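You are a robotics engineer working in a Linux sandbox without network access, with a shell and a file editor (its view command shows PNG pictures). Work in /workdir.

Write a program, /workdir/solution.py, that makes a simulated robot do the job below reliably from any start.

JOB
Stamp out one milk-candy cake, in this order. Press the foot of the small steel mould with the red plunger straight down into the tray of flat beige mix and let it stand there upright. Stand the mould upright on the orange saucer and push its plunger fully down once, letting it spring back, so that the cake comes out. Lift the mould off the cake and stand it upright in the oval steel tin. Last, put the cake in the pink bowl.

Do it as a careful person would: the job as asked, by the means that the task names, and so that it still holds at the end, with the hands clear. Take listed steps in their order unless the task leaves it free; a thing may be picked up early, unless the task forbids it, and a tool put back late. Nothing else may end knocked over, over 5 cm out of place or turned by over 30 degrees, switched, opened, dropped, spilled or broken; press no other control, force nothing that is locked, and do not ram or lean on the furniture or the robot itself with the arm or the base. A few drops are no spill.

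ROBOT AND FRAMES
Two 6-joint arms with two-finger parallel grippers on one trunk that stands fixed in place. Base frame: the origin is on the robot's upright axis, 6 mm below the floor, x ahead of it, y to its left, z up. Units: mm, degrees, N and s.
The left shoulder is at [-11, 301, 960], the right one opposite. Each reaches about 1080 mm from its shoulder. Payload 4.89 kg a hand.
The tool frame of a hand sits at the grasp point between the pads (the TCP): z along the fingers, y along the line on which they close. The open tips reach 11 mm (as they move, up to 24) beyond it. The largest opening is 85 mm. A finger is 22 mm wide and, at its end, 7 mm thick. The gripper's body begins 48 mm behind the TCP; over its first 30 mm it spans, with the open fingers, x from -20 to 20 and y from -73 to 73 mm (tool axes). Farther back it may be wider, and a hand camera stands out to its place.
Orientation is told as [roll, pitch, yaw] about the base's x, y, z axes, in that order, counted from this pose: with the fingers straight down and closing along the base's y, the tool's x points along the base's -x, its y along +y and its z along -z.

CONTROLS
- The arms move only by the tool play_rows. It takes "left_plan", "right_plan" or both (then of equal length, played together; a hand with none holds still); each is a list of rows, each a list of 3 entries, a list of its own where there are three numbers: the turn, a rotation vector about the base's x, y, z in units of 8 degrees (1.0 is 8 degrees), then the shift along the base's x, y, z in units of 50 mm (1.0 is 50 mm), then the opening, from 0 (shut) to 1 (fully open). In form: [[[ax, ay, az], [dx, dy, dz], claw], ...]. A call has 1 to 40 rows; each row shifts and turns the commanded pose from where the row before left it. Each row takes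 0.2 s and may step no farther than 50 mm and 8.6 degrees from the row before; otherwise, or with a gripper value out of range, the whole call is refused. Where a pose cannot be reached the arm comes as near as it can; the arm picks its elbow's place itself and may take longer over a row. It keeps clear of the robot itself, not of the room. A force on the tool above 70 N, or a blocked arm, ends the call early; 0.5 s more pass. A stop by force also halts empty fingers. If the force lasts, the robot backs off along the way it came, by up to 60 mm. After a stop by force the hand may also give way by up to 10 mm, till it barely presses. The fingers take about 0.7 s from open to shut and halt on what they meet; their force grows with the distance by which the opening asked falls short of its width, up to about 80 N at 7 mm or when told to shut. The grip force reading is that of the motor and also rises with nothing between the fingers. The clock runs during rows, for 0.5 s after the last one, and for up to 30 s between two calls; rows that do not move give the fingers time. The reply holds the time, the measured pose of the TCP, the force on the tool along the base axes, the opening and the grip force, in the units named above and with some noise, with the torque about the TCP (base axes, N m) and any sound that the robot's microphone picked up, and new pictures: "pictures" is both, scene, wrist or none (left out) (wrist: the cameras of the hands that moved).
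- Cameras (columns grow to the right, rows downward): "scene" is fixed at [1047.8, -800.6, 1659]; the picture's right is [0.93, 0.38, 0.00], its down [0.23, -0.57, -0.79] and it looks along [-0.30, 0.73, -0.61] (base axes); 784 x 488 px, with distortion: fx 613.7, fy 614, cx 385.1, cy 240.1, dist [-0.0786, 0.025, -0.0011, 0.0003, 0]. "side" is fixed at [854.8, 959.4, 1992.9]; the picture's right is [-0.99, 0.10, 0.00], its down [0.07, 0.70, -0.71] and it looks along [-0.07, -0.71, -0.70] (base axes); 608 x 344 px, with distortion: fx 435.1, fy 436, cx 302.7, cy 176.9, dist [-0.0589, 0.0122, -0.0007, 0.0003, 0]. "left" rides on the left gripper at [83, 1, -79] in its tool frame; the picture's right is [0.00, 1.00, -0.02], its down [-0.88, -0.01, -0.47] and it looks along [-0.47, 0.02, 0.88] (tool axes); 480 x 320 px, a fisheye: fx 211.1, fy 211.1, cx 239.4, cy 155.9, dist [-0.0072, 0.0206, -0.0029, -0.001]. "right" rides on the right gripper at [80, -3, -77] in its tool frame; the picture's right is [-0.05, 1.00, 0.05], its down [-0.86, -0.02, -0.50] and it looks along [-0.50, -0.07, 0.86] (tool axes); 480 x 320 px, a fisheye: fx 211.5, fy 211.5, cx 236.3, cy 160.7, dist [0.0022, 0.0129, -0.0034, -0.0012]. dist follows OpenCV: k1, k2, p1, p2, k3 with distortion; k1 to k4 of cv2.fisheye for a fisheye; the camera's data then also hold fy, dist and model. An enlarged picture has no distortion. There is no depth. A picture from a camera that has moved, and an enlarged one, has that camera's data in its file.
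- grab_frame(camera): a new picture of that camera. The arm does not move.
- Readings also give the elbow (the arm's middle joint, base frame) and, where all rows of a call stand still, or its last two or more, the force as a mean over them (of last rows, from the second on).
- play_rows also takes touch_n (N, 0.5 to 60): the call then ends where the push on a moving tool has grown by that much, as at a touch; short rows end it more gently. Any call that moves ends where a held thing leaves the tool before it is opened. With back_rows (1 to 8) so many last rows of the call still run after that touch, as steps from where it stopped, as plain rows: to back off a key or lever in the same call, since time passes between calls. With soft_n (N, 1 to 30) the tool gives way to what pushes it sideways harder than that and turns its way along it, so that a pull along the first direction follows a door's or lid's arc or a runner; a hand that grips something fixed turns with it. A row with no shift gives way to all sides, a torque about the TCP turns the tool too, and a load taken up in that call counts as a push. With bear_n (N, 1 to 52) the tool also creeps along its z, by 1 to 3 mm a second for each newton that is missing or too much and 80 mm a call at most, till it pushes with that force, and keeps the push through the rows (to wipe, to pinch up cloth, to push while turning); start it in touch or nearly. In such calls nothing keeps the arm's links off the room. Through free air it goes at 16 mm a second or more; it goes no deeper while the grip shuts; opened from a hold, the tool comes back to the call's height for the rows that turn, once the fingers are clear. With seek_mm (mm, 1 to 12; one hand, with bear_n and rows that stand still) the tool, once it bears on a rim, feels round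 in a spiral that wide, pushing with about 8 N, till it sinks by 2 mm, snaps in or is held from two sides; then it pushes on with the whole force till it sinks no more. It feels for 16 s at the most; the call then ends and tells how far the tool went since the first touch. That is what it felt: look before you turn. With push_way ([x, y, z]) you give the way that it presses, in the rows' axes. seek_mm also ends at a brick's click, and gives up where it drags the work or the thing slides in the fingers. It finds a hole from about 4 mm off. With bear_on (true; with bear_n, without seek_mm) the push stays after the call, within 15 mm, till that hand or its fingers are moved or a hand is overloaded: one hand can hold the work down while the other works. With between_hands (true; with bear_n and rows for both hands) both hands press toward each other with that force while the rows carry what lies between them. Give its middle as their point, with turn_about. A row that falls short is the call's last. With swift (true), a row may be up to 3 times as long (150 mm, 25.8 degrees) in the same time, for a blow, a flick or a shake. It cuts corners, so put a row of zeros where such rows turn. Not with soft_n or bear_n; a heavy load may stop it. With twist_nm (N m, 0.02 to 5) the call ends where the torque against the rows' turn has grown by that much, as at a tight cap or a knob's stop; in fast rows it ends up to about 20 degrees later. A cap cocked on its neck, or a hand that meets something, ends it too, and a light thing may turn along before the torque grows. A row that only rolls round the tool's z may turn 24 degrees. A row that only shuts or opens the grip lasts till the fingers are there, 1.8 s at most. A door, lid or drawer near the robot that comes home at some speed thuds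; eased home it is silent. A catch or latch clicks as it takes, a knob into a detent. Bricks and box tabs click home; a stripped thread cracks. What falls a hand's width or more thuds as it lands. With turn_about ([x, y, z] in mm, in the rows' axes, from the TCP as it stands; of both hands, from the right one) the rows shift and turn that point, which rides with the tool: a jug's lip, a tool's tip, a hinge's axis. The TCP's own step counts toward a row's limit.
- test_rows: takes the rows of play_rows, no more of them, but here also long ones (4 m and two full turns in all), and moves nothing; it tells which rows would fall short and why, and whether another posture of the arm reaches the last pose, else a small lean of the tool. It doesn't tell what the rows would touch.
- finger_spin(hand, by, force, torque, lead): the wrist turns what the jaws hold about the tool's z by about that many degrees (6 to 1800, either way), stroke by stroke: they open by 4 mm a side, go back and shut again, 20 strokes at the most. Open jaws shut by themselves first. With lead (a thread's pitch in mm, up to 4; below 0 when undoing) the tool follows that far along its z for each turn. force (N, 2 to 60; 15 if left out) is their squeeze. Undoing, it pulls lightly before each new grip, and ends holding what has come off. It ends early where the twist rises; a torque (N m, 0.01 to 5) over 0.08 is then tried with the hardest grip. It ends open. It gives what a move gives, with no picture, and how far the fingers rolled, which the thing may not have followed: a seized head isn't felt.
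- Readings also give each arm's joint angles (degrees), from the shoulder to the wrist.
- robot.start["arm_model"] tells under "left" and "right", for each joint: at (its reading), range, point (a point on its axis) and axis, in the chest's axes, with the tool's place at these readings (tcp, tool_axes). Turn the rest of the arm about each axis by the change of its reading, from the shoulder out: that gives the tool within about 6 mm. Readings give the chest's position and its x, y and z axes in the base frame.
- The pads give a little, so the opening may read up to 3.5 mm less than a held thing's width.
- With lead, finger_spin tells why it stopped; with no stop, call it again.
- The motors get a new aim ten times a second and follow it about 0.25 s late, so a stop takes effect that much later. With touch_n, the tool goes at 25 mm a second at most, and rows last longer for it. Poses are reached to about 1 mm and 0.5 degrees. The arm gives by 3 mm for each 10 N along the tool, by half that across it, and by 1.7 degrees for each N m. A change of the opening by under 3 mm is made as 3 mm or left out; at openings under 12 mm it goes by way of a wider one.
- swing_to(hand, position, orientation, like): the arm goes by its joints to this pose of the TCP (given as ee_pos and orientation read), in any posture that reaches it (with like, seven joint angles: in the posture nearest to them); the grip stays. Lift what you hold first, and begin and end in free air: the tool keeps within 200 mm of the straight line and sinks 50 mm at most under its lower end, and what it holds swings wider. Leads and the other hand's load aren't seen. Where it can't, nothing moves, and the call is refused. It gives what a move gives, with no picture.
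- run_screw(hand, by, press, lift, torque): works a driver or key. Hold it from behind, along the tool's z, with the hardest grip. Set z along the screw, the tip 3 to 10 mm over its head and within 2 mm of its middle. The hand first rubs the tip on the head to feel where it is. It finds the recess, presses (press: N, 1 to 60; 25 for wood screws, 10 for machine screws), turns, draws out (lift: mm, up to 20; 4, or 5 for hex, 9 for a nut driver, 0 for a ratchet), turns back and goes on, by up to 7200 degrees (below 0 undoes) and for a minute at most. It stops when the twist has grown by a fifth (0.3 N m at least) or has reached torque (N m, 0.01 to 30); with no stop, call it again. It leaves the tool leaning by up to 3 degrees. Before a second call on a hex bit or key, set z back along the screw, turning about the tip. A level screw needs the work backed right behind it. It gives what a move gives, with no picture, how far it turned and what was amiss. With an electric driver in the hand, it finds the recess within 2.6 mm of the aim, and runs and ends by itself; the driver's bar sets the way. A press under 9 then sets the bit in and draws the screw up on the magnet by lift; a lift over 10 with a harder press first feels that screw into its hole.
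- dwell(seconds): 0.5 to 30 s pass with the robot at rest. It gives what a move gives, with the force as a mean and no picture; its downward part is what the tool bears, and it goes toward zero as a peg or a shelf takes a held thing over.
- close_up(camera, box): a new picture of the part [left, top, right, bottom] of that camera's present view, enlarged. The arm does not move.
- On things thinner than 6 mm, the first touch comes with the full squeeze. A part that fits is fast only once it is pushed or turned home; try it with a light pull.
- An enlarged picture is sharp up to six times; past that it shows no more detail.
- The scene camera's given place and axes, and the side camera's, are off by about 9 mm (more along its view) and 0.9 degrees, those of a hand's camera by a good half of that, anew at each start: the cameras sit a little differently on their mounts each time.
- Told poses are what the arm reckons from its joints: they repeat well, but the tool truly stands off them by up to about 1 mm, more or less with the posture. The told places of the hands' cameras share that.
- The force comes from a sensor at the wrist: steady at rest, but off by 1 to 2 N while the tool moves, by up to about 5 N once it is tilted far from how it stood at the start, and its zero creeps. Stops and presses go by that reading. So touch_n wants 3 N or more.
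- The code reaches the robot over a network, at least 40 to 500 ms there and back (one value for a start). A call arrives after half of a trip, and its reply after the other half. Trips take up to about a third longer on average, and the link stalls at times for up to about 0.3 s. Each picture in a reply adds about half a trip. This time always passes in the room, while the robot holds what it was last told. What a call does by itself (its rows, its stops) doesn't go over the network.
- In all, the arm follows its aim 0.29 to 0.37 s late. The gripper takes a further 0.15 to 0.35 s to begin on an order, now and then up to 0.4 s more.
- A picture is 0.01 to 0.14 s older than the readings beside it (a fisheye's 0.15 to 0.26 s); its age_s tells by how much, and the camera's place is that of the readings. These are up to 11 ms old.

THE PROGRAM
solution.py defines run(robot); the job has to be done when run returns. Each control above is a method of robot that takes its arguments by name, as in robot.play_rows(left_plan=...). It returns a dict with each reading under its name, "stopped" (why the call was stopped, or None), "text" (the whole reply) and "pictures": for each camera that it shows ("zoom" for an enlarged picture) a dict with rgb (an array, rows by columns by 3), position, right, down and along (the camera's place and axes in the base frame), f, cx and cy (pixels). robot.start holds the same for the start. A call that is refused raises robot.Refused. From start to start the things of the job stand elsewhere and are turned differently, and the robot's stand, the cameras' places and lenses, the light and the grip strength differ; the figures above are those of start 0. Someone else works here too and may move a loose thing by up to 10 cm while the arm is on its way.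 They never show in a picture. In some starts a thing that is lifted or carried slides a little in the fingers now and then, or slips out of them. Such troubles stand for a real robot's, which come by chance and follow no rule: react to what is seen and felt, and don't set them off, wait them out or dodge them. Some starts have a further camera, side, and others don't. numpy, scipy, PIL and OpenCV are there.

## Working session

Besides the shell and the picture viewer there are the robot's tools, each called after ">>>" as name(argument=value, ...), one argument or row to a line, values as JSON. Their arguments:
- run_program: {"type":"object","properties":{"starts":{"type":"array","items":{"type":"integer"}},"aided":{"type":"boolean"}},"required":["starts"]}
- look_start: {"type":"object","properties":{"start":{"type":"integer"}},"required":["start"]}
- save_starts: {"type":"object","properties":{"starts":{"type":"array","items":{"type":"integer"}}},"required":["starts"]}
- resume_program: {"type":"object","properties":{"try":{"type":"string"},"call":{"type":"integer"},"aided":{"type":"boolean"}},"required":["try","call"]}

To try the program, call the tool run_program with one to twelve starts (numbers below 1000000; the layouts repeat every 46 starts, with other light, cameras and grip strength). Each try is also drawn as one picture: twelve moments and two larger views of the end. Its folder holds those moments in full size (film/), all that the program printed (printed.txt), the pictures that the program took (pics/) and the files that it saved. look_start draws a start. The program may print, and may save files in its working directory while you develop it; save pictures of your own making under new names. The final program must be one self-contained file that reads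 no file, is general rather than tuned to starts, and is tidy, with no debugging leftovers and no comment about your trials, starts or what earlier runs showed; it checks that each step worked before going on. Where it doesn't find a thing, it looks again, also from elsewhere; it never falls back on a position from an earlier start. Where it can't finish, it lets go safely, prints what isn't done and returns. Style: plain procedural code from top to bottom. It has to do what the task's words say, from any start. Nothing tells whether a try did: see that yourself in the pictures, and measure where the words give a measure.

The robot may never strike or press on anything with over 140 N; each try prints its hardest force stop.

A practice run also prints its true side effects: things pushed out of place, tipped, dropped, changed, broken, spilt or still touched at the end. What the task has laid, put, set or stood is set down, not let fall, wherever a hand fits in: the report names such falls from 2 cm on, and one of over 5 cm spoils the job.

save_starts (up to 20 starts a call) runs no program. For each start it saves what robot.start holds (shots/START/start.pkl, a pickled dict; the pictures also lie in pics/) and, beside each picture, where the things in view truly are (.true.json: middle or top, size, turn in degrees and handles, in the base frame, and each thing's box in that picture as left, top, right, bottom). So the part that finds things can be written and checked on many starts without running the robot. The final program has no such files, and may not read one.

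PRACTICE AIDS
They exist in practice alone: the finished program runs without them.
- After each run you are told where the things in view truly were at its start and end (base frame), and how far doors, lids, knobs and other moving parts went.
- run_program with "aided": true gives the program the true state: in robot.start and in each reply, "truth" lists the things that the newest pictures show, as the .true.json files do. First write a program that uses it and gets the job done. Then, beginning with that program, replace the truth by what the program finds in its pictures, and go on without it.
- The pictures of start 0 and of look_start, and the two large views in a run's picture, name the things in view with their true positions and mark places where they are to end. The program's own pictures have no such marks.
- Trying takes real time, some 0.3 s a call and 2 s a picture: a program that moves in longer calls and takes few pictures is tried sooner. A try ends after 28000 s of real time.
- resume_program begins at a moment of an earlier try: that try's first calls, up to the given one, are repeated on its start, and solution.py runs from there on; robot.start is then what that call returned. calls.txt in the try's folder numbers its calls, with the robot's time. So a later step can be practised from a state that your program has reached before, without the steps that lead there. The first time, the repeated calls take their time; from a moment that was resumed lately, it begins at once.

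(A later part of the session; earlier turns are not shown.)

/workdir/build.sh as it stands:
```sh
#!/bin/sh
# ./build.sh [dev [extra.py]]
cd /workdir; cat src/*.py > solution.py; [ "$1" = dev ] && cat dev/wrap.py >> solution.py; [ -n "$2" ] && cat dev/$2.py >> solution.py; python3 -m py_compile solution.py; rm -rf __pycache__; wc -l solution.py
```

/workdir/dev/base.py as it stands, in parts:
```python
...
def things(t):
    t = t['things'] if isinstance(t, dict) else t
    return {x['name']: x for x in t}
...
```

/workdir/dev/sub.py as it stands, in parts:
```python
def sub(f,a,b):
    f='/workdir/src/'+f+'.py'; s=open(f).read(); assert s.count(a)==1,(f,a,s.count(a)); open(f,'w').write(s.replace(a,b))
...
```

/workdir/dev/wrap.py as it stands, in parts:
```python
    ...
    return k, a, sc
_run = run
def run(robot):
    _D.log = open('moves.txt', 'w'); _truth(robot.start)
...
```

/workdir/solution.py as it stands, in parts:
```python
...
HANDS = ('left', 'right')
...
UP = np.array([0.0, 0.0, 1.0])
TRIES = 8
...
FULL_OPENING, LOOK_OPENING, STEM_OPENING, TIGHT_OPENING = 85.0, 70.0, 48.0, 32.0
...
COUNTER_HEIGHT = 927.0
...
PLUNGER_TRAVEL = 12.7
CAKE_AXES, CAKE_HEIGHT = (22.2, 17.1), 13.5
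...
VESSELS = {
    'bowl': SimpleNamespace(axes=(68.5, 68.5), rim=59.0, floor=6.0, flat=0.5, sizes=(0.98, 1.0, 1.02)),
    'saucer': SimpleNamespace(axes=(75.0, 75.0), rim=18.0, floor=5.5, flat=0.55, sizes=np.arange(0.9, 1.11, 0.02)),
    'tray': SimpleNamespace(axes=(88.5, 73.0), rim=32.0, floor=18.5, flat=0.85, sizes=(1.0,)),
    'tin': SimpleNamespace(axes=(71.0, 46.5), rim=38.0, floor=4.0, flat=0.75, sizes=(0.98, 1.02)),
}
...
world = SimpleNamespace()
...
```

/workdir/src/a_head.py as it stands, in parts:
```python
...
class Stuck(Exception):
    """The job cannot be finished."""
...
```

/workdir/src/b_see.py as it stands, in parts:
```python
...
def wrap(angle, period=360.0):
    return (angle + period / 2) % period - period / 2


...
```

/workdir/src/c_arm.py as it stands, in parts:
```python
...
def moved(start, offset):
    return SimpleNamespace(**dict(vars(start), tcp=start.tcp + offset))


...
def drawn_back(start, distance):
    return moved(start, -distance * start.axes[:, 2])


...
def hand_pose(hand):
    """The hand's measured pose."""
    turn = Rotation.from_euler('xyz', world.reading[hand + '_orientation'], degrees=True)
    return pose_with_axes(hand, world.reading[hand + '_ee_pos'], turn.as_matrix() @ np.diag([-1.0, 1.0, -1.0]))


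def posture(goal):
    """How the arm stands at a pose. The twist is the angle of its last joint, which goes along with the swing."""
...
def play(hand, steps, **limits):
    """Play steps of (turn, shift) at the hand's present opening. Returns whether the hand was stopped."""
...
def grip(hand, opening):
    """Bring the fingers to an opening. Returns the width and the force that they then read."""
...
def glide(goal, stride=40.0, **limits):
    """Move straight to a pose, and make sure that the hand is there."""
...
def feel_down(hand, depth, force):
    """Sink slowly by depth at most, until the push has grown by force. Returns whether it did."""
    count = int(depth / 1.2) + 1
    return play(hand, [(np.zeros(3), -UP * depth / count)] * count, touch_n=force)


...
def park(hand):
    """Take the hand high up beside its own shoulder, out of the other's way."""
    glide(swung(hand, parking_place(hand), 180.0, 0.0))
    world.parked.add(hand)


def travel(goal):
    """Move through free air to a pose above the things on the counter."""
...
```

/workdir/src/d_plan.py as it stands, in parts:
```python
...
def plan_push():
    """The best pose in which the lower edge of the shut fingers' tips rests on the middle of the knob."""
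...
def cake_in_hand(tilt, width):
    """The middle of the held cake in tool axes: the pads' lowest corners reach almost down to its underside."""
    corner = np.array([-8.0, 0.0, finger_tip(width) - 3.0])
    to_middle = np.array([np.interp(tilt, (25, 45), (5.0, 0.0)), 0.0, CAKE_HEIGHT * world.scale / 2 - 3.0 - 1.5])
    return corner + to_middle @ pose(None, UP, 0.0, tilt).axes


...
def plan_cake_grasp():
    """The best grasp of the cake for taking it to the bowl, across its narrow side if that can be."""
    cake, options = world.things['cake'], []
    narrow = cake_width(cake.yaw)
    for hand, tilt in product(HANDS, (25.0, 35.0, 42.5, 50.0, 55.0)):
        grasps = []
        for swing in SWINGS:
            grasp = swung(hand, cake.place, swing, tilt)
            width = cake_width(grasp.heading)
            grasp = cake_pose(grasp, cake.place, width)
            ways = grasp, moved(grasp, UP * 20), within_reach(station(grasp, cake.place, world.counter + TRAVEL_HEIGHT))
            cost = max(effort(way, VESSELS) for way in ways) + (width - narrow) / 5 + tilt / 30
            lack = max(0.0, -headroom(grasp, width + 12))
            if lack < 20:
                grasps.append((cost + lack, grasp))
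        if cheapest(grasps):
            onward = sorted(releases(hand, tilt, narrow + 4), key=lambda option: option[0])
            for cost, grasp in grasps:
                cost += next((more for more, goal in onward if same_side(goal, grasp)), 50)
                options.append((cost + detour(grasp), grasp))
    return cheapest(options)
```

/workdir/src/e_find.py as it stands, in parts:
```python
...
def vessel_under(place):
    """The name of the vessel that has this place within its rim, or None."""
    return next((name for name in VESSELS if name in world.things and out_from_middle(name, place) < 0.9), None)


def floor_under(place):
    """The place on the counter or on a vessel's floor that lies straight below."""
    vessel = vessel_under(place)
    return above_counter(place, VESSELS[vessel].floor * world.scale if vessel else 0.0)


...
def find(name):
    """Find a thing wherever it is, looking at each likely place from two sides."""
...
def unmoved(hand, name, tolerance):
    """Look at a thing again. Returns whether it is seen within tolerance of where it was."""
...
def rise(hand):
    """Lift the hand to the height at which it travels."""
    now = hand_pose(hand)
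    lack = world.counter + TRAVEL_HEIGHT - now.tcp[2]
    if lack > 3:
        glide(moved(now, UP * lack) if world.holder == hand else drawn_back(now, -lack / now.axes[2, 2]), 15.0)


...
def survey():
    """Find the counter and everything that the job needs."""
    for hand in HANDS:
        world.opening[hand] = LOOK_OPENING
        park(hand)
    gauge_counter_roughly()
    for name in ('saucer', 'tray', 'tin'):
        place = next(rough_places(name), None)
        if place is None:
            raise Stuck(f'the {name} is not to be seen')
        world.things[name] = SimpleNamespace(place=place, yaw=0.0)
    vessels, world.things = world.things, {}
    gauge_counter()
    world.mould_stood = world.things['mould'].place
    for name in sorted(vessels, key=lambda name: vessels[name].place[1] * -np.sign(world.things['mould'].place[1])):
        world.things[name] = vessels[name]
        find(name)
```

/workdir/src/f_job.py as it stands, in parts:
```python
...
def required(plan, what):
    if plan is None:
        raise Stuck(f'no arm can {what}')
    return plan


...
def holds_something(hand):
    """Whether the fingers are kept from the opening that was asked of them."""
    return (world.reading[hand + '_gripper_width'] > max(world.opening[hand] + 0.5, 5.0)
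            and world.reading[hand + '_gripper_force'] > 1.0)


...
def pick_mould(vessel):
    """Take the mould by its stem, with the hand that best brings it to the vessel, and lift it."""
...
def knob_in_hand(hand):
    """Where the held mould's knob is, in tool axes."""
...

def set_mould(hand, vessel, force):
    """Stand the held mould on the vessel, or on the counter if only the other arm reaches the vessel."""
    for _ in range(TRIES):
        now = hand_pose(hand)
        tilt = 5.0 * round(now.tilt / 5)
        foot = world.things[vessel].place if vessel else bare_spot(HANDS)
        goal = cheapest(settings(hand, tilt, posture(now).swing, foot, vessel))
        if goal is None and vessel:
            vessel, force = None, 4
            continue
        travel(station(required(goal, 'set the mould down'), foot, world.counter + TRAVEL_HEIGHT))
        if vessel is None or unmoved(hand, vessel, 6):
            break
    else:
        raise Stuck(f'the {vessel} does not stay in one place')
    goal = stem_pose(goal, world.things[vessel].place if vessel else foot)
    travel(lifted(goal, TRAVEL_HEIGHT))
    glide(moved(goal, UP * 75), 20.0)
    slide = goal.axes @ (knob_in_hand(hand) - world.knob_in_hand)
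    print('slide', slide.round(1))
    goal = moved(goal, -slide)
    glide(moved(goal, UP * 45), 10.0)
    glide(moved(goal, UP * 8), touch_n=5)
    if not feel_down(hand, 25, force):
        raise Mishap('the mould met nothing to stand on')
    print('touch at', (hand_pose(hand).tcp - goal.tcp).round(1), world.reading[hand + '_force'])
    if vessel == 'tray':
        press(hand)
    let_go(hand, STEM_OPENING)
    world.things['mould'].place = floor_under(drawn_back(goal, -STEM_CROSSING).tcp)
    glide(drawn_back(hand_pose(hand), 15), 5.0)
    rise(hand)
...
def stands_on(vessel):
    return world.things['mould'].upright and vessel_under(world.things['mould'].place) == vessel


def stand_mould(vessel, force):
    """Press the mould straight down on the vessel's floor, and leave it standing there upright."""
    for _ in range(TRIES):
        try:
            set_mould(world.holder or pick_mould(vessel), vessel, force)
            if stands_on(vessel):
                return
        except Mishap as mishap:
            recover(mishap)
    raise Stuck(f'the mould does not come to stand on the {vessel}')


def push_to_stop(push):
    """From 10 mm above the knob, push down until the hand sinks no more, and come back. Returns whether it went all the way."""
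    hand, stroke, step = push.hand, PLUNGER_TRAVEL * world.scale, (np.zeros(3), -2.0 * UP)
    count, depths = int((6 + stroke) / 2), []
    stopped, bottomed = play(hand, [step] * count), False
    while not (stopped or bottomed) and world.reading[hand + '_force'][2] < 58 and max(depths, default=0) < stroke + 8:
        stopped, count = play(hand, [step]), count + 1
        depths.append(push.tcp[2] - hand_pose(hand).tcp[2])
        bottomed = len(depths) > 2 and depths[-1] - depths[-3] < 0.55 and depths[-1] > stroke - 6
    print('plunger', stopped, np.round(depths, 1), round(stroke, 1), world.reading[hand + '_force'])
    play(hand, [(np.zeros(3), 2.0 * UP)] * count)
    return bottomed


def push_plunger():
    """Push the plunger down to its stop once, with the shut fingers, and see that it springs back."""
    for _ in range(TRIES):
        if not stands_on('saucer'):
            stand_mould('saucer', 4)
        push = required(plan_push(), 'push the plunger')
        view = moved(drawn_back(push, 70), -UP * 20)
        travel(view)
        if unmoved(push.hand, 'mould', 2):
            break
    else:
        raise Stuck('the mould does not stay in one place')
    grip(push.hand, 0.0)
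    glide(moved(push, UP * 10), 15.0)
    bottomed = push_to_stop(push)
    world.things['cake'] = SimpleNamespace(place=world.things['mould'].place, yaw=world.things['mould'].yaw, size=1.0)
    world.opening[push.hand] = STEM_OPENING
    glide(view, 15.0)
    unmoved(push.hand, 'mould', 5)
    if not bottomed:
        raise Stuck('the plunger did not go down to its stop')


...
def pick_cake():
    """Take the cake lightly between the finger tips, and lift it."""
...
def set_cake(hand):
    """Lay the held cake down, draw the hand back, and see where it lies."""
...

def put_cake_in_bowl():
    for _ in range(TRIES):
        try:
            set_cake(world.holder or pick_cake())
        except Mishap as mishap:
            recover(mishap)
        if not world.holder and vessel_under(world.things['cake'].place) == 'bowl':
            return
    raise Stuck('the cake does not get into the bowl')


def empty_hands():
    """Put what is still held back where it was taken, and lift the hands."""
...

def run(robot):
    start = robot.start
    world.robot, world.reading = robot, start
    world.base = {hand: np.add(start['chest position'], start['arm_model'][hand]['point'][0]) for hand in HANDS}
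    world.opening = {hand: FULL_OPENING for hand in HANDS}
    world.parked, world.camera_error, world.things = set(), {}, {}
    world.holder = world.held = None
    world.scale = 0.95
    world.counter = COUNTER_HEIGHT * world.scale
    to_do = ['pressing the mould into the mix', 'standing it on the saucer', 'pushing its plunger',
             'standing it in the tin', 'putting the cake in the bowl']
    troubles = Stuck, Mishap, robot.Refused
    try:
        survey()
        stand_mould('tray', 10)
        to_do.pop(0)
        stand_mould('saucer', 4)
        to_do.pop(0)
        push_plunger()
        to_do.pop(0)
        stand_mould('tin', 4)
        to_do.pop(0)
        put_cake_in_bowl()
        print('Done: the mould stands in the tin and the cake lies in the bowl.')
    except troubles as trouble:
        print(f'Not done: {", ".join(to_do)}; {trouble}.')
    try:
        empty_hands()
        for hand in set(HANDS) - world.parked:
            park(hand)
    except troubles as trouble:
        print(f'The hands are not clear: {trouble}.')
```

View /tmp/m.png

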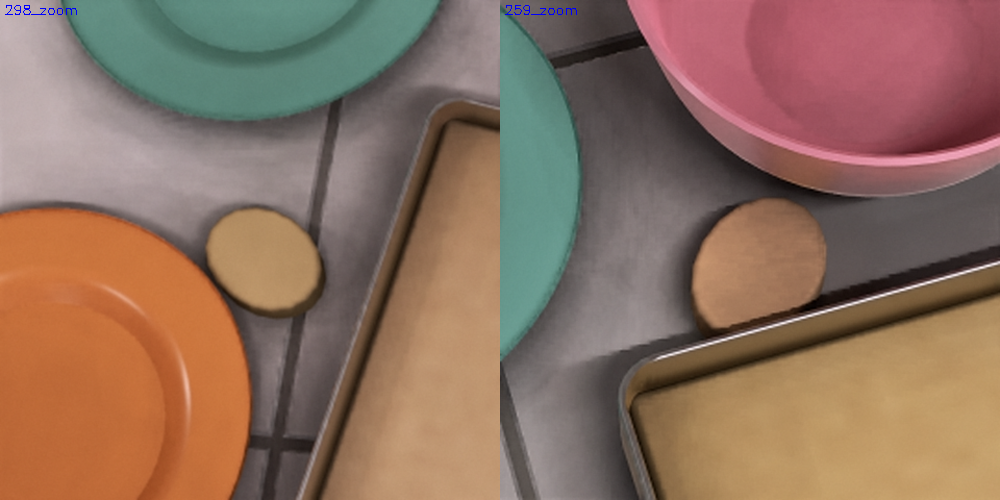

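```bash
cd /workdir && cat > /tmp/e.py <<'E'
exec(open('/workdir/dev/sub.py').read())
import re
f='/workdir/src/f_job.py'; s=open(f).read()
s=re.sub(r"\n *print\('(slide|touch at|plunger|pinch|floor|release|release at|righting|rested at)'.*",'',s); open(f,'w').write(s)
sub('d_plan',"(25.0, 35.0, 42.5, 50.0, 55.0)","(10.0, 25.0, 35.0, 42.5, 50.0, 55.0)")
sub('d_plan',"(width - narrow) / 5 + tilt / 30","(width - narrow) / 5 + abs(tilt - 25) / 30")
sub('f_job',"""    slide = goal.axes @ (knob_in_hand(hand) - world.knob_in_hand)
    goal = moved(goal, -slide)
""","""    slide_in_fingers = goal.axes @ (knob_in_hand(hand) - world.knob_in_hand)
    goal = moved(goal, -slide_in_fingers)
""")
fn('f_job','recover','')
fn('f_job','stand_mould','''
def stand_mould(vessel):
    """Bring the mould straight down on the vessel's floor and leave it there. Returns whether it stands upright on it."""
    set_mould(world.holder or pick_mould(vessel), vessel)
    return stands_on(vessel)
''')
sub('f_job',"def set_mould(hand, vessel, force):","def set_mould(hand, vessel):")
sub('f_job',"vessel, force = None, 4","vessel = None")
sub('f_job',"feel_down(hand, 25, force)","feel_down(hand, 25, 10 if vessel == 'tray' else 4)")
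fn('f_job','push_to_stop','''
def push_to_stop(push):
    """From 10 mm above the knob, push down until the hand sinks no more, and come back. Returns whether it met the stop."""
    hand, stroke, step = push.hand, PLUNGER_TRAVEL * world.scale, (np.zeros(3), -2.0 * UP)
    count, depths = int((6 + stroke) / 2), []
    halted = play(hand, [step] * count)
    while not halted and max(depths, default=0) < stroke + 8 and len(depths) < 20:
        halted, count = play(hand, [step]), count + 1
        depths.append(push.tcp[2] - hand_pose(hand).tcp[2])
        stalled = len(depths) > 2 and depths[-1] - depths[-3] < 0.55 and depths[-1] > stroke - 6
        halted = halted or stalled or world.reading[hand + '_force'][2] > 58
    play(hand, [(np.zeros(3), 2.0 * UP)] * count)
    return halted
''')
fn('f_job','push_plunger','''
def push_plunger():
    """Push the plunger to its stop once, with the shut fingers. Returns whether that is done and it has sprung back."""
    if 'cake' in world.things:
        return True
    if not stands_on('saucer') and not stand_mould('saucer'):
        return False
    push = required(plan_push(), 'push the plunger')
    view = moved(drawn_back(push, 70), -UP * 20)
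    travel(view)
    if not unmoved(push.hand, 'mould', 2):
        return False
    grip(push.hand, 0.0)
    glide(moved(push, UP * 10), 15.0)
    if push_to_stop(push):
        world.things['cake'] = SimpleNamespace(place=world.things['mould'].place, yaw=world.things['mould'].yaw, size=1.0)
    world.opening[push.hand] = STEM_OPENING
    glide(view, 15.0)
    return unmoved(push.hand, 'mould', 5) and 'cake' in world.things
''')
fn('f_job','put_cake_in_bowl','''
def cake_in_bowl():
    return not world.holder and vessel_under(world.things['cake'].place) == 'bowl'


def put_cake_in_bowl():
    if not cake_in_bowl():
        set_cake(world.holder or pick_cake())
    return cake_in_bowl()


def recover():
    """Get the hands clear after a step went wrong. What is still held stays in the fingers; what fell is looked for."""
    lost = world.held if world.holder and not holds_something(world.holder) else None
    if lost:
        world.things[lost].place = floor_under(hand_pose(world.holder).tcp)
        world.to_find = ['bowl', 'cake'] if lost == 'cake' else ['mould']
        world.holder = world.held = None
    for hand in set(HANDS) - world.parked:
        if world.holder != hand:
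            grip(hand, max(STEM_OPENING, world.opening[hand]))
        rise(hand)
    while world.to_find:
        find(world.to_find[0])
        world.to_find.pop(0)


def persist(step, *arguments):
    """Repeat a step until it tells that it has worked."""
    upset = False
    for _ in range(TRIES):
        try:
            if upset:
                recover()
            upset = False
            if step(*arguments):
                return
        except Mishap as mishap:
            print('Trying again, because', mishap)
            upset = True
    raise Stuck('a step went wrong too often')
''')
sub('f_job',"    return world.things['mould'].upright and vessel_under","    return not world.holder and world.things['mould'].upright and vessel_under")
fn('f_job','run','''
def run(robot):
    start = robot.start
    world.robot, world.reading = robot, start
    world.base = {hand: np.add(start['chest position'], start['arm_model'][hand]['point'][0]) for hand in HANDS}
    world.opening = {hand: LOOK_OPENING for hand in HANDS}
    world.parked, world.camera_error, world.things, world.to_find = set(), {}, {}, []
    world.holder = world.held = None
    world.scale = 0.95
    world.counter = COUNTER_HEIGHT * world.scale
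    to_do = ['pressing the mould into the mix', 'standing it on the saucer', 'pushing its plunger',
             'standing it in the tin', 'putting the cake in the bowl']
    try:
        persist(survey)
        persist(stand_mould, 'tray')
        to_do.pop(0)
        persist(stand_mould, 'saucer')
        to_do.pop(0)
        persist(push_plunger)
        to_do.pop(0)
        persist(stand_mould, 'tin')
        to_do.pop(0)
        persist(put_cake_in_bowl)
        print('Done: the mould stands in the tin and the cake lies in the bowl.')
    except (Stuck, robot.Refused) as trouble:
        print(f'Not done: {", ".join(to_do)}; {trouble}.')
    try:
        empty_hands()
        for hand in set(HANDS) - world.parked:
            park(hand)
    except (Mishap, robot.Refused) as trouble:
        print(f'The hands are not clear: {trouble}.')
''')
sub('e_find','''    """Find the counter and everything that the job needs."""
    for hand in HANDS:
        world.opening[hand] = LOOK_OPENING
        park(hand)
''','''    """Find the counter and everything that the job needs. Returns whether all is found."""
    for hand in HANDS:
        park(hand)
''')
sub('e_find',"        world.things[name] = vessels[name]\n        find(name)\n","        world.things[name] = vessels[name]\n        find(name)\n    return world.things.keys() == {'mould', *VESSELS}\n")
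f='/workdir/dev/wrap.py'; s=open(f).read()
s=s.replace("_run = run\n",'''def _told(name, fmt):
    fn = globals()[name]
    def inner(*a, **k):
        r = fn(*a, **k); print(name, fmt(r, *a)); return r
    globals()[name] = inner
_h = lambda hand: f"h{hand_pose(hand).tcp[2] - world.counter:.1f} F{world.reading[hand + '_force']}"
_p = lambda p: p and f"{p.hand[0]} sw{posture(p).swing:.0f} t{p.tilt:.0f} b{p.bank:.0f} span{posture(p).span:.0f}"
_told('feel_down', lambda r, hand, *a: f'{r} {_h(hand)}')
_told('knob_in_hand', lambda r, hand: r)
_told('push_to_stop', lambda r, push: r)
_told('pinch', lambda r, hand, w: f"seen {w:.1f} read {r} asked {world.opening[hand]:.1f} gf {world.reading[hand + '_gripper_force']}")
_told('close_on_stem', lambda r, g: _p(g))
_told('plan_release', lambda g, hand, t, w: g and f"{t} {_p(g)} fall {(g.tcp + g.axes @ cake_in_hand(t, w) - world.things['bowl'].place)[2] - CAKE_HEIGHT * world.scale / 2:.0f}")
_run = run
''')
open(f,'w').write(s)
f='/workdir/dev/drop.py'; s=open(f).read().replace(', force','');open(f,'w').write(s)
E
python3 /tmp/e.py; cat > dev/brief.py <<'E'
import sys,glob,re
for d in sorted(glob.glob(f'/workdir/runs/{sys.argv[1]}_*'),key=lambda x:int(x.split('start')[-1])):
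    L=[l.rstrip() for l in open(d+'/printed.txt') if l.strip()]
    g=lambda p:[l for l in L if re.search(p,l)]
    last=lambda p,a=0:(g(p) or [''])[-1][a:]
    sc=lambda n:min([float(re.search(r' sc (\S+)',l)[1]) for l in g(f'look . {n} True')] or [0])
    dz=re.search(r'err \[.*\] (\S+)',(g('look . mould True') or [''])[0])
    print('==',d.split('start')[-1],'DONE' if g('^Done') else 'FAIL',last('^END').split(' {')[0][4:],'dz',dz and dz[1],'|',last('^pinch',6),'|',last('^plan_release',13),'| min',*[sc(n) for n in('tin','tray','saucer','bowl','cake')])
    n=0
    for l in g('!!|False|Trying|Error|Not done|hand_cake|bare_spot|right_mould|not clear|DROP|axis n'):
        if 'look' in l:
            n+=1
            if n>2: continue
        print('   ',re.sub(r'\| knob err.* ang','ang',l.strip())[:150])
E
./build.sh dev
```

```text
1558 solution.py
```

>>> run_program(
  starts=[33,30,46,47,48,51,54,55,56,62,67,69],
  aided=true,
)

```text
start 33: the program ran to its end; ended at 310 s after 168 calls; force stops 0; side effects: none; picture: runs/018_start33/film.png
truly, at the start (base frame, mm): polvoron mould middle [815.0, -196.0, 850.0], turned -49.0 degrees; polvoron mix top [751.0, 183.0, 827.0], turned 176.0 degrees; saucer middle [663.0, 359.0, 819.0], turned -27.0 degrees; mould plunger middle [815.0, -196.0, 907.0], slid to -0.0 (shut 0.0, open 11.0); oval flan tin middle [761.0, -13.0, 827.0], turned -83.0 degrees; melamine bowl middle [969.0, 161.0, 837.0], turned -67.0 degrees; tray of polvoron mix middle [751.0, 183.0, 825.0], turned 176.0 degrees
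truly, at the end (base frame, mm): polvoron mould middle [760.0, -13.0, 854.0], turned 7.0 degrees; polvoron mix top [751.0, 183.0, 827.0], turned 176.0 degrees; saucer middle [662.0, 359.0, 819.0], turned -27.0 degrees; mould plunger middle [760.0, -13.0, 911.0], slid to -0.0 (shut 0.0, open 11.0); oval flan tin middle [761.0, -13.0, 827.0], turned -83.0 degrees; melamine bowl middle [969.0, 161.0, 837.0], turned -67.0 degrees
truly, parts that move: mould plunger slides from 0 (shut) to 11 (open) mm: -0 at the start, -0 to 11.1 on the way, -0 at the end; bowl cabinet right drawer slides from 0 (shut) to 304 (open) mm: 0 at the start, 0 to 0 on the way, 0 at the end; ice crusher lid turns from 0 (shut) to 110 (open) degrees: -0 at the start, -0 to -0 on the way, -0 at the end; bowl cabinet left drawer slides from 0 (shut) to 304 (open) mm: 52.5 at the start, 52.5 to 52.5 on the way, 52.5 at the end; ice crusher crank turns from 0 (shut) to 360 (open) degrees: 0 at the start, 0 to 0 on the way, 0 at the end; baking cabinet right drawer slides from 0 (shut) to 304 (open) mm: 0 at the start, 0 to 0 on the way, 0 at the end; sealer time dial turns from 0 (shut) to 240 (open) degrees: 0 at the start, 0 to 0 on the way, 0 at the end

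start 30: the program ran to its end; ended at 340 s after 165 calls; force stops 0; side effects: none; picture: runs/018_start30/film.png
truly, at the start (base frame, mm): polvoron mould middle [901.0, -124.0, 854.0], turned 101.0 degrees; polvoron mix top [798.0, 157.0, 830.0], turned 173.0 degrees; saucer middle [766.0, 318.0, 822.0], turned -11.0 degrees; mould plunger middle [901.0, -124.0, 911.0], slid to -0.0 (shut 0.0, open 11.0); oval flan tin middle [763.0, -345.0, 830.0], turned 103.0 degrees; melamine bowl middle [951.0, 128.0, 840.0], turned 171.0 degrees
truly, at the end (base frame, mm): polvoron mould middle [763.0, -344.0, 857.0], turned 62.0 degrees; polvoron mix top [798.0, 157.0, 830.0], turned 173.0 degrees; saucer middle [766.0, 318.0, 822.0], turned -11.0 degrees; mould plunger middle [763.0, -344.0, 915.0], slid to -0.0 (shut 0.0, open 11.0); oval flan tin middle [763.0, -345.0, 830.0], turned 103.0 degrees; melamine bowl middle [951.0, 128.0, 840.0], turned 171.0 degrees
truly, parts that move: mould plunger slides from 0 (shut) to 11 (open) mm: -0 at the start, -0 to 11.3 on the way, -0 at the end; ice crusher crank turns from 0 (shut) to 360 (open) degrees: 0 at the start, 0 to 0 on the way, 0 at the end; ice crusher lid turns from 0 (shut) to 110 (open) degrees: -0 at the start, -0 to -0 on the way, -0 at the end; bowl cabinet left drawer slides from 0 (shut) to 308 (open) mm: 37.7 at the start, 37.7 to 37.7 on the way, 37.7 at the end; baking cabinet right drawer slides from 0 (shut) to 308 (open) mm: 0 at the start, 0 to 0 on the way, 0 at the end; sealer time dial turns from 0 (shut) to 240 (open) degrees: 0 at the start, 0 to 0 on the way, 0 at the end; bowl cabinet right drawer slides from 0 (shut) to 308 (open) mm: 0 at the start,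 0 to 0 on the way, 0 at the end

start 46: the program ran to its end; ended at 335 s after 170 calls; force stops 0; side effects: none; picture: runs/018_start46/film.png
truly, at the start (base frame, mm): polvoron mould middle [887.0, -245.0, 973.0], turned 172.0 degrees; polvoron mix top [878.0, -102.0, 947.0], turned -180.0 degrees; saucer middle [842.0, 261.0, 938.0], turned 79.0 degrees; mould plunger middle [887.0, -245.0, 1038.0], slid to -0.0 (shut 0.0, open 13.0); oval flan tin middle [758.0, -330.0, 947.0], turned -111.0 degrees; melamine bowl middle [1050.0, -122.0, 958.0], turned -169.0 degrees
truly, at the end (base frame, mm): polvoron mould middle [761.0, -330.0, 977.0], turned 153.0 degrees; polvoron mix top [878.0, -102.0, 947.0], turned -180.0 degrees; saucer middle [842.0, 261.0, 938.0], turned 79.0 degrees; mould plunger middle [761.0, -330.0, 1042.0], slid to -0.0 (shut 0.0, open 13.0); oval flan tin middle [758.0, -330.0, 947.0], turned -111.0 degrees; melamine bowl middle [1050.0, -122.0, 958.0], turned -169.0 degrees
truly, parts that move: mould plunger slides from 0 (shut) to 13 (open) mm: -0 at the start, -0 to 12.7 on the way, -0 at the end; bowl cabinet left drawer slides from 0 (shut) to 345 (open) mm: 63.3 at the start, 63.3 to 63.3 on the way, 63.3 at the end; bowl cabinet right drawer slides from 0 (shut) to 345 (open) mm: 0 at the start, 0 to 0 on the way, 0 at the end; ice crusher lid turns from 0 (shut) to 110 (open) degrees: -0 at the start, -0 to -0 on the way, -0 at the end; baking cabinet right drawer slides from 0 (shut) to 345 (open) mm: 0 at the start, 0 to 0 on the way, 0 at the end; sealer time dial turns from 0 (shut) to 240 (open) degrees: 0 at the start, 0 to 0 on the way, 0 at the end; baking cabinet left drawer slides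 from 0 (shut) to 345 (open) mm: 49.7 at the start, 49.7 to 49.7 on the way, 49.7 at the end; ice crusher crank turns from 0 (shut) to 360 (open) degrees: 0 at the start, 0 to 0 on the way, 0 at the end

start 47: the program ran to its end; ended at 405 s after 240 calls; force stops 0; side effects: none; picture: runs/018_start47/film.png
truly, at the start (base frame, mm): polvoron mould middle [604.0, -120.0, 859.0], turned 163.0 degrees; polvoron mix top [754.0, 121.0, 835.0], turned 174.0 degrees; saucer middle [781.0, 411.0, 827.0], turned -95.0 degrees; mould plunger middle [604.0, -120.0, 915.0], slid to -0.0 (shut 0.0, open 11.0); oval flan tin middle [675.0, -376.0, 836.0], turned -149.0 degrees; melamine bowl middle [899.0, 70.0, 845.0], turned -168.0 degrees; tray of polvoron mix middle [754.0, 121.0, 833.0], turned 174.0 degrees; saucer middle [908.0, 219.0, 827.0], turned 174.0 degrees
truly, at the end (base frame, mm): polvoron mould middle [678.0, -375.0, 862.0], turned -127.0 degrees; polvoron mix top [754.0, 121.0, 835.0], turned 174.0 degrees; saucer middle [781.0, 411.0, 827.0], turned -95.0 degrees; mould plunger middle [678.0, -375.0, 919.0], slid to -0.0 (shut 0.0, open 11.0); oval flan tin middle [675.0, -376.0, 836.0], turned -149.0 degrees; melamine bowl middle [899.0, 70.0, 845.0], turned -168.0 degrees
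truly, parts that move: mould plunger slides from 0 (shut) to 11 (open) mm: -0 at the start, -0 to 11.1 on the way, -0 at the end; bowl cabinet right drawer slides from 0 (shut) to 304 (open) mm: 0 at the start, 0 to 0 on the way, 0 at the end; bowl cabinet left drawer slides from 0 (shut) to 304 (open) mm: 0 at the start, 0 to 0 on the way, 0 at the end; ice crusher lid turns from 0 (shut) to 110 (open) degrees: -0 at the start, -0 to -0 on the way, -0 at the end; ice crusher crank turns from 0 (shut) to 360 (open) degrees: 0 at the start, 0 to 0 on the way, 0 at the end; baking cabinet right drawer slides from 0 (shut) to 304 (open) mm: 0 at the start, 0 to 0 on the way, 0 at the end; sealer time dial turns from 0 (shut) to 240 (open) degrees: 0 at the start, 0 to 0 on the way, 0 at the end; baking cabinet left drawer slides from 0 (shut) to 304 (open) mm: 29.4 at the start, 29.4 to 29.4 on the way, 29.4 at the end

start 48: the program ran to its end; ended at 296 s after 171 calls; force stops 0; side effects: none; picture: runs/018_start48/film.png
truly, at the start (base frame, mm): polvoron mould middle [674.0, -44.0, 991.0], turned -126.0 degrees; polvoron mix top [814.0, 1.0, 964.0], turned 174.0 degrees; saucer middle [791.0, 453.0, 955.0], turned -22.0 degrees; mould plunger middle [674.0, -44.0, 1057.0], slid to -0.0 (shut 0.0, open 13.0); oval flan tin middle [796.0, -230.0, 965.0], turned 40.0 degrees; melamine bowl middle [991.0, -4.0, 975.0], turned 170.0 degrees
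truly, at the end (base frame, mm): polvoron mould middle [799.0, -229.0, 995.0], turned -107.0 degrees; polvoron mix top [814.0, 1.0, 964.0], turned 174.0 degrees; saucer middle [791.0, 453.0, 955.0], turned -22.0 degrees; mould plunger middle [799.0, -229.0, 1061.0], slid to -0.0 (shut 0.0, open 13.0); oval flan tin middle [796.0, -230.0, 964.0], turned 40.0 degrees; melamine bowl middle [991.0, -4.0, 975.0], turned 170.0 degrees
truly, parts that move: mould plunger slides from 0 (shut) to 13 (open) mm: -0 at the start, -0 to 12.9 on the way, -0 at the end; ice crusher lid turns from 0 (shut) to 110 (open) degrees: -0 at the start, -0 to -0 on the way, -0 at the end; bowl cabinet left drawer slides from 0 (shut) to 352 (open) mm: 0 at the start, 0 to 0 on the way, 0 at the end; bowl cabinet right drawer slides from 0 (shut) to 352 (open) mm: 68.2 at the start, 68.2 to 68.2 on the way, 68.2 at the end; ice crusher crank turns from 0 (shut) to 360 (open) degrees: 0 at the start, 0 to 0 on the way, 0 at the end; baking cabinet right drawer slides from 0 (shut) to 352 (open) mm: 0 at the start, 0 to 0 on the way, 0 at the end; sealer time dial turns from 0 (shut) to 240 (open) degrees: 0 at the start, 0 to 0 on the way, 0 at the end; baking cabinet left drawer slides from 0 (shut) to 352 (open) mm: 0 at the start, 0 to 0 on the way, 0 at the end

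start 51: the program ran to its end; ended at 238 s after 159 calls; force stops 0; side effects: none; picture: runs/018_start51/film.png
truly, at the start (base frame, mm): polvoron mould middle [943.0, 20.0, 963.0], turned 26.0 degrees; polvoron mix top [631.0, 333.0, 937.0], turned -125.0 degrees; saucer middle [493.0, 492.0, 928.0], turned -124.0 degrees; mould plunger middle [943.0, 20.0, 1028.0], slid to -0.0 (shut 0.0, open 13.0); oval flan tin middle [1000.0, 142.0, 937.0], turned 111.0 degrees; melamine bowl middle [949.0, 530.0, 948.0], turned 15.0 degrees; tray of polvoron mix middle [631.0, 333.0, 934.0], turned -125.0 degrees; saucer middle [677.0, 541.0, 928.0], turned -140.0 degrees
truly, at the end (base frame, mm): polvoron mould middle [999.0, 147.0, 967.0], turned 17.0 degrees; polvoron mix top [631.0, 333.0, 937.0], turned -125.0 degrees; saucer middle [493.0, 492.0, 928.0], turned -124.0 degrees; mould plunger middle [999.0, 147.0, 1032.0], slid to -0.0 (shut 0.0, open 13.0); oval flan tin middle [1000.0, 142.0, 937.0], turned 111.0 degrees; melamine bowl middle [949.0, 530.0, 948.0], turned 15.0 degrees
truly, parts that move: mould plunger slides from 0 (shut) to 13 (open) mm: -0 at the start, -0 to 12.7 on the way, -0 at the end; bowl cabinet right drawer slides from 0 (shut) to 346 (open) mm: 56.1 at the start, 56.1 to 56.1 on the way, 56.1 at the end; ice crusher lid turns from 0 (shut) to 110 (open) degrees: -0 at the start, -0 to -0 on the way, -0 at the end; ice crusher crank turns from 0 (shut) to 360 (open) degrees: 0 at the start, 0 to 0 on the way, 0 at the end; bowl cabinet left drawer slides from 0 (shut) to 346 (open) mm: 0 at the start, 0 to 0 on the way, 0 at the end; baking cabinet right drawer slides from 0 (shut) to 346 (open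) mm: 29.9 at the start, 29.9 to 29.9 on the way, 29.9 at the end

start 54: the program ran to its end; ended at 286 s after 160 calls; force stops 0; side effects: none; picture: runs/018_start54/film.png
truly, at the start (base frame, mm): polvoron mould middle [386.0, -984.0, 975.0], turned 171.0 degrees; polvoron mix top [606.0, -664.0, 949.0], turned 123.0 degrees; saucer middle [742.0, -279.0, 940.0], turned 38.0 degrees; mould plunger middle [386.0, -984.0, 1040.0], slid to -0.0 (shut 0.0, open 13.0); oval flan tin middle [318.0, -864.0, 949.0], turned -33.0 degrees; melamine bowl middle [730.0, -827.0, 960.0], turned 23.0 degrees
truly, at the end (base frame, mm): polvoron mould middle [313.0, -865.0, 980.0], turned 140.0 degrees; polvoron mix top [606.0, -664.0, 949.0], turned 123.0 degrees; saucer middle [742.0, -279.0, 940.0], turned 38.0 degrees; mould plunger middle [313.0, -865.0, 1044.0], slid to -0.0 (shut 0.0, open 13.0); oval flan tin middle [318.0, -864.0, 949.0], turned -33.0 degrees; melamine bowl middle [730.0, -827.0, 960.0], turned 23.0 degrees; tray of polvoron mix middle [606.0, -664.0, 946.0], turned 123.0 degrees
truly, parts that move: mould plunger slides from 0 (shut) to 13 (open) mm: -0 at the start, -0 to 12.7 on the way, -0 at the end; ice crusher lid turns from 0 (shut) to 110 (open) degrees: -0 at the start, -0 to -0 on the way, -0 at the end; ice crusher crank turns from 0 (shut) to 360 (open) degrees: 0 at the start, 0 to 0 on the way, 0 at the end; bowl cabinet left drawer slides from 0 (shut) to 346 (open) mm: 0 at the start, 0 to 0 on the way, 0 at the end; baking cabinet right drawer slides from 0 (shut) to 346 (open) mm: 0 at the start, 0 to 0 on the way, 0 at the end; sealer time dial turns from 0 (shut) to 240 (open) degrees: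 0 at the start, 0 to 0 on the way, 0 at the end; baking cabinet left drawer slides from 0 (shut) to 346 (open) mm: 67.5 at the start, 67.5 to 67.5 on the way, 67.5 at the end; bowl cabinet right drawer slides from 0 (shut) to 346 (open) mm: 0 at the start, 0 to 0 on the way, 0 at the end

start 55: the program ran to its end; ended at 308 s after 165 calls; force stops 0; side effects: none; picture: runs/018_start55/film.png
truly, at the start (base frame, mm): polvoron mould middle [868.0, -70.0, 844.0], turned -174.0 degrees; polvoron mix top [700.0, 201.0, 821.0], turned -170.0 degrees; saucer middle [615.0, 363.0, 813.0], turned -2.0 degrees; mould plunger middle [868.0, -70.0, 901.0], slid to -0.0 (shut 0.0, open 11.0); oval flan tin middle [781.0, -291.0, 821.0], turned -121.0 degrees; melamine bowl middle [925.0, 200.0, 831.0], turned -111.0 degrees; tray of polvoron mix middle [700.0, 201.0, 819.0], turned -170.0 degrees; saucer middle [839.0, 335.0, 813.0], turned -174.0 degrees; ice block middle [799.0, 69.0, 825.0], turned -170.0 degrees; ice block middle [828.0, 31.0, 825.0], turned -170.0 degrees
truly, at the end (base frame, mm): polvoron mould middle [783.0, -291.0, 848.0], turned 156.0 degrees; polvoron mix top [700.0, 201.0, 821.0], turned -170.0 degrees; saucer middle [614.0, 363.0, 813.0], turned -2.0 degrees; mould plunger middle [783.0, -291.0, 905.0], slid to -0.0 (shut 0.0, open 11.0); oval flan tin middle [781.0, -291.0, 821.0], turned -121.0 degrees; melamine bowl middle [925.0, 200.0, 831.0], turned -111.0 degrees
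truly, parts that move: mould plunger slides from 0 (shut) to 11 (open) mm: -0 at the start, -0 to 11.1 on the way, -0 at the end; ice crusher crank turns from 0 (shut) to 360 (open) degrees: 0 at the start, 0 to 0 on the way, 0 at the end; bowl cabinet right drawer slides from 0 (shut) to 304 (open) mm: 46 at the start, 46 to 46 on the way, 46 at the end; bowl cabinet left drawer slides from 0 (shut) to 304 (open) mm: 0 at the start, 0 to 0 on the way, 0 at the end; ice crusher lid turns from 0 (shut) to 110 (open) degrees: -0 at the start, -0 to -0 on the way, -0 at the end; baking cabinet right drawer slides from 0 (shut) to 304 (open) mm: 0 at the start, 0 to 0 on the way, 0 at the end

start 56: the program ran to its end; ended at 288 s after 166 calls; force stops 0; side effects: none; picture: runs/018_start56/film.png
truly, at the start (base frame, mm): polvoron mould middle [780.0, -80.0, 967.0], turned -126.0 degrees; polvoron mix top [789.0, 44.0, 941.0], turned 176.0 degrees; saucer middle [733.0, 242.0, 932.0], turned 66.0 degrees; mould plunger middle [780.0, -80.0, 1031.0], slid to -0.0 (shut 0.0, open 13.0); oval flan tin middle [736.0, -297.0, 941.0], turned 22.0 degrees; melamine bowl middle [1000.0, 10.0, 952.0], turned -156.0 degrees
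truly, at the end (base frame, mm): polvoron mould middle [735.0, -297.0, 971.0], turned -114.0 degrees; polvoron mix top [789.0, 44.0, 941.0], turned 176.0 degrees; saucer middle [733.0, 242.0, 932.0], turned 66.0 degrees; mould plunger middle [735.0, -297.0, 1035.0], slid to -0.0 (shut 0.0, open 13.0); oval flan tin middle [736.0, -297.0, 941.0], turned 22.0 degrees; melamine bowl middle [1000.0, 10.0, 952.0], turned -156.0 degrees
truly, parts that move: mould plunger slides from 0 (shut) to 13 (open) mm: -0 at the start, -0 to 12.6 on the way, -0 at the end; bowl cabinet left drawer slides from 0 (shut) to 343 (open) mm: 0 at the start, 0 to 0 on the way, 0 at the end; ice crusher lid turns from 0 (shut) to 110 (open) degrees: -0 at the start, -0 to -0 on the way, -0 at the end; bowl cabinet right drawer slides from 0 (shut) to 343 (open) mm: 53.2 at the start, 53.2 to 53.2 on the way, 53.2 at the end; baking cabinet right drawer slides from 0 (shut) to 343 (open) mm: 0 at the start, 0 to 0 on the way, 0 at the end; ice crusher crank turns from 0 (shut) to 360 (open) degrees: 0 at the start, 0 to 0 on the way, 0 at the end

start 62: the program ran to its end; ended at 275 s after 165 calls; force stops 0; side effects: none; picture: runs/018_start62/film.png
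truly, at the start (base frame, mm): polvoron mould middle [1020.0, -801.0, 870.0], turned -108.0 degrees; polvoron mix top [896.0, -503.0, 847.0], turned -123.0 degrees; saucer middle [604.0, -380.0, 839.0], turned -19.0 degrees; mould plunger middle [1020.0, -801.0, 928.0], slid to -0.0 (shut 0.0, open 11.0); oval flan tin middle [1064.0, -684.0, 847.0], turned 163.0 degrees; melamine bowl middle [1033.0, -394.0, 857.0], turned -123.0 degrees; sealer arm middle [663.0, 123.0, 1015.0], turned to -0.0 degrees (shut 0.0, open 50.0); impulse sealer middle [666.0, 50.0, 873.0], turned -43.0 degrees; sealer time dial middle [735.0, -56.0, 866.0], turned to 0.0 degrees (shut 0.0, open 240.0); lined paper pouch middle [747.0, -171.0, 831.0], its own corners [[664.0, -191.0, 831.0], [733.0, -254.0, 831.0], [829.0, -151.0, 831.0], [760.0, -87.0, 831.0]], 100% lying open
truly, at the end (base frame, mm): polvoron mould middle [1067.0, -683.0, 874.0], turned -33.0 degrees; polvoron mix top [896.0, -503.0, 847.0], turned -123.0 degrees; saucer middle [604.0, -380.0, 839.0], turned -19.0 degrees; mould plunger middle [1067.0, -683.0, 931.0], slid to -0.0 (shut 0.0, open 11.0); oval flan tin middle [1064.0, -684.0, 847.0], turned 163.0 degrees; melamine bowl middle [1033.0, -394.0, 857.0], turned -123.0 degrees; floor fan vanes middle [459.0, 726.0, 938.0], turned to 0.0 degrees (shut 0.0, open 180.0)
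truly, parts that move: mould plunger slides from 0 (shut) to 11 (open) mm: -0 at the start, -0 to 11.3 on the way, -0 at the end; sealer arm turns from 0 (shut) to 50 (open) degrees: -0 at the start, -0 to -0 on the way, -0 at the end; sealer time dial turns from 0 (shut) to 240 (open) degrees: 0 at the start, 0 to 0 on the way, 0 at the end; floor fan vanes turns from 0 (shut) to 180 (open) degrees: 0 at the start, 0 to 0 on the way, 0 at the end; ice crusher lid turns from 0 (shut) to 110 (open) degrees: -0 at the start, -0 to -0 on the way, -0 at the end; bowl cabinet right drawer slides from 0 (shut) to 307 (open) mm: 0 at the start, 0 to 0 on the way, 0 at the end; bowl cabinet left drawer slides from 0 (shut) to 307 (open) mm: 0 at the start, 0 to 0 on the way, 0 at the end; ice crusher crank turns from 0 (shut) to 360 (open) degrees: 0 at the start, 0 to 0 on the way, 0 at the end

start 67: the program ran to its end; ended at 261 s after 167 calls; force stops 0; side effects: none; picture: runs/018_start67/film.png
truly, at the start (base frame, mm): polvoron mould middle [439.0, -1081.0, 852.0], turned -44.0 degrees; polvoron mix top [454.0, -919.0, 829.0], turned 169.0 degrees; saucer middle [327.0, -641.0, 822.0], turned 106.0 degrees; mould plunger middle [439.0, -1081.0, 909.0], slid to -0.0 (shut 0.0, open 11.0); oval flan tin middle [446.0, -1273.0, 830.0], turned -168.0 degrees; melamine bowl middle [612.0, -919.0, 839.0], turned -160.0 degrees; lined paper pouch middle [609.0, -524.0, 814.0], its own corners [[535.0, -485.0, 813.0], [545.0, -577.0, 813.0], [682.0, -563.0, 813.0], [673.0, -471.0, 814.0]], 100% lying open; sealer time dial middle [675.0, -432.0, 848.0], turned to 0.0 degrees (shut 0.0, open 240.0)
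truly, at the end (base frame, mm): polvoron mould middle [445.0, -1271.0, 856.0], turned 5.0 degrees; polvoron mix top [454.0, -919.0, 829.0], turned 169.0 degrees; saucer middle [328.0, -642.0, 822.0], turned 106.0 degrees; mould plunger middle [445.0, -1271.0, 913.0], slid to -0.0 (shut 0.0, open 11.0); oval flan tin middle [446.0, -1273.0, 830.0], turned -168.0 degrees; melamine bowl middle [612.0, -919.0, 839.0], turned -160.0 degrees
truly, parts that move: mould plunger slides from 0 (shut) to 11 (open) mm: -0 at the start, -0 to 11.1 on the way, -0 at the end; sealer time dial turns from 0 (shut) to 240 (open) degrees: 0 at the start, 0 to 0 on the way, 0 at the end; bowl cabinet left drawer slides from 0 (shut) to 302 (open) mm: 0 at the start, 0 to 0 on the way, 0 at the end; bowl cabinet right drawer slides from 0 (shut) to 302 (open) mm: 0 at the start, 0 to 0 on the way, 0 at the end; ice crusher lid turns from 0 (shut) to 110 (open) degrees: -0 at the start, -0 to -0 on the way, -0 at the end; ice crusher crank turns from 0 (shut) to 360 (open) degrees: 0 at the start, 0 to 0 on the way, 0 at the end; sealer arm turns from 0 (shut) to 50 (open) degrees: -0 at the start, -0 to -0 on the way, -0 at the end; baking cabinet right drawer slides from 0 (shut) to 302 (open) mm: 45.7 at the start, 45.7 to 45.7 on the way, 45.7 at the end

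start 69: the program ran to its end; ended at 351 s after 164 calls; force stops 0; side effects: none; picture: runs/018_start69/film.png
truly, at the start (base frame, mm): polvoron mould middle [318.0, -1143.0, 849.0], turned 13.0 degrees; polvoron mix top [315.0, -943.0, 826.0], turned -166.0 degrees; saucer middle [403.0, -584.0, 818.0], turned 66.0 degrees; mould plunger middle [318.0, -1143.0, 906.0], slid to -0.0 (shut 0.0, open 11.0); oval flan tin middle [286.0, -1439.0, 826.0], turned -91.0 degrees; melamine bowl middle [618.0, -1039.0, 836.0], turned -4.0 degrees
truly, at the end (base frame, mm): polvoron mould middle [286.0, -1439.0, 853.0], turned 84.0 degrees; polvoron mix top [315.0, -943.0, 826.0], turned -166.0 degrees; saucer middle [404.0, -584.0, 818.0], turned 66.0 degrees; mould plunger middle [286.0, -1439.0, 910.0], slid to -0.0 (shut 0.0, open 11.0); oval flan tin middle [286.0, -1439.0, 826.0], turned -91.0 degrees; melamine bowl middle [618.0, -1039.0, 836.0], turned -4.0 degrees
truly, parts that move: mould plunger slides from 0 (shut) to 11 (open) mm: -0 at the start, -0 to 11.2 on the way, -0 at the end; bowl cabinet left drawer slides from 0 (shut) to 306 (open) mm: 0 at the start, 0 to 0 on the way, 0 at the end; bowl cabinet right drawer slides from 0 (shut) to 306 (open) mm: 53.8 at the start, 53.8 to 53.8 on the way, 53.8 at the end; ice crusher lid turns from 0 (shut) to 110 (open) degrees: -0 at the start, -0 to -0 on the way, -0 at the end; ice crusher crank turns from 0 (shut) to 360 (open) degrees: 0 at the start, 0 to 0 on the way, 0 at the end; sealer arm turns from 0 (shut) to 50 (open) degrees: -0 at the start, -0 to -0 on the way, -0 at the end; baking cabinet right drawer slides from 0 (shut) to 306 (open) mm: 0 at the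 start, 0 to 0 on the way, 0 at the end; baking cabinet left drawer slides from 0 (shut) to 306 (open) mm: 0 at the start, 0 to 0 on the way, 0 at the end
```

```bash
cd /workdir && python3 dev/brief.py 018
```

```text
== 30 DONE calls 165 pics 66 t 340.2 scale 0.895 counter 812.1 dz -1.9 | seen 31.9 read 31.6 asked 30.4 gf 4.4 | 25.0 l sw20 t22 b0 span754 fall 2 | min 0.63 0.62 0.73 0.6 0.83
== 33 DONE calls 168 pics 65 t 309.7 scale 0.888 counter 808.6 dz -2.4 | seen 29.5 read 29.6 asked 28.4 gf 5.0 | 25.0 l sw20 t22 b0 span760 fall 2 | min 0.56 0.58 0.71 0.65 0.86
== 46 DONE calls 170 pics 65 t 334.4 scale 1.008 counter 928.2 dz 0.2 | seen 36.1 read 36.4 asked 34.7 gf 30.2 | 42.5 r sw14 t35 b0 span811 fall 19 | min 0.69 0.66 0.72 0.61 0.87
== 47 DONE calls 240 pics 96 t 404.9 scale 0.882 counter 819.6 dz 0.6 | seen 30.6 read 30.9 asked 30.0 gf 2.1 | 25.0 l sw20 t22 b0 span729 fall 2 | min 0.61 0.68 0.68 0.5 0.82
    Trying again, because stopped in row 4 (left hand): the held thing left the tool; the commanded pose is now the measured one
    85 axis n3 knob [877.8 170.3  35.9] a [98.6 16.2  3.5] sc 0.47 ang 2.2 stem err [-1.1  0.1 -1.7]
    [85 t126] right_mould
    [85 t126] bare_spot
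    !! mould moved [823. 161. 855.] -> [669. -47. 859.] tilt 0 calls 87..102
    112 axis n3 knob [669.3 -45.1  95.3] a [  0.4   0.  100. ] sc 0.41 ang 0.2 stem err [ 0.   1.9 -0.2]
    Trying again, because stopped in row 9 (left hand): the held thing left the tool; the commanded pose is now the measured one
== 48 DONE calls 171 pics 65 t 296.1 scale 1.027 counter 943.7 dz -1.3 | seen 37.1 read 36.4 asked 35.7 gf 4.3 | 35.0 l sw14 t38 b0 span812 fall 10 | min 0.61 0.58 0.65 0.59 0.76
== 51 DONE calls 159 pics 65 t 238.2 scale 1.016 counter 914.8 dz -3.2 | seen 33.9 read 34.1 asked 33.3 gf 2.6 | 25.0 l sw14 t25 b0 span715 fall 1 | min 0.52 0.66 0.69 0.72 0.67
== 54 DONE calls 160 pics 65 t 286.2 scale 1.005 counter 930.6 dz 0.6 | seen 34.0 read 35.0 asked 34.2 gf 4.0 | 25.0 r sw346 t25 b0 span617 fall 2 | min 0.64 0.69 0.7 0.78 0.89
== 55 DONE calls 165 pics 67 t 307.8 scale 0.892 counter 803.6 dz -1.4 | seen 29.6 read 29.6 asked 28.4 gf 4.9 | 25.0 l sw20 t22 b0 span711 fall 2 | min 0.67 0.7 0.75 0.51 0.9
== 56 DONE calls 166 pics 66 t 288.0 scale 0.998 counter 921.8 dz -0.2 | seen 35.6 read 34.8 asked 33.6 gf 2.5 | 35.0 l sw346 t35 b0 span809 fall 7 | min 0.62 0.69 0.72 0.64 0.85
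== 62 DONE calls 165 pics 65 t 274.8 scale 0.895 counter 828.2 dz -2.8 | seen 30.0 read 30.0 asked 28.8 gf 22.8 | 25.0 r sw346 t25 b0 span785 fall 2 | min 0.6 0.62 0.76 0.76 0.9
== 67 DONE calls 167 pics 66 t 261.2 scale 0.882 counter 810.6 dz -2.4 | seen 31.9 read 31.3 asked 30.1 gf 2.1 | 25.0 r sw346 t22 b0 span558 fall 2 | min 0.66 0.67 0.52 0.69 0.88
== 69 DONE calls 164 pics 65 t 351.0 scale 0.889 counter 809.1 dz 0.1 | seen 29.7 read 30.0 asked 29.1 gf 4.9 | 25.0 r sw346 t22 b0 span646 fall 2 | min 0.63 0.65 0.72 0.78 0.89
```

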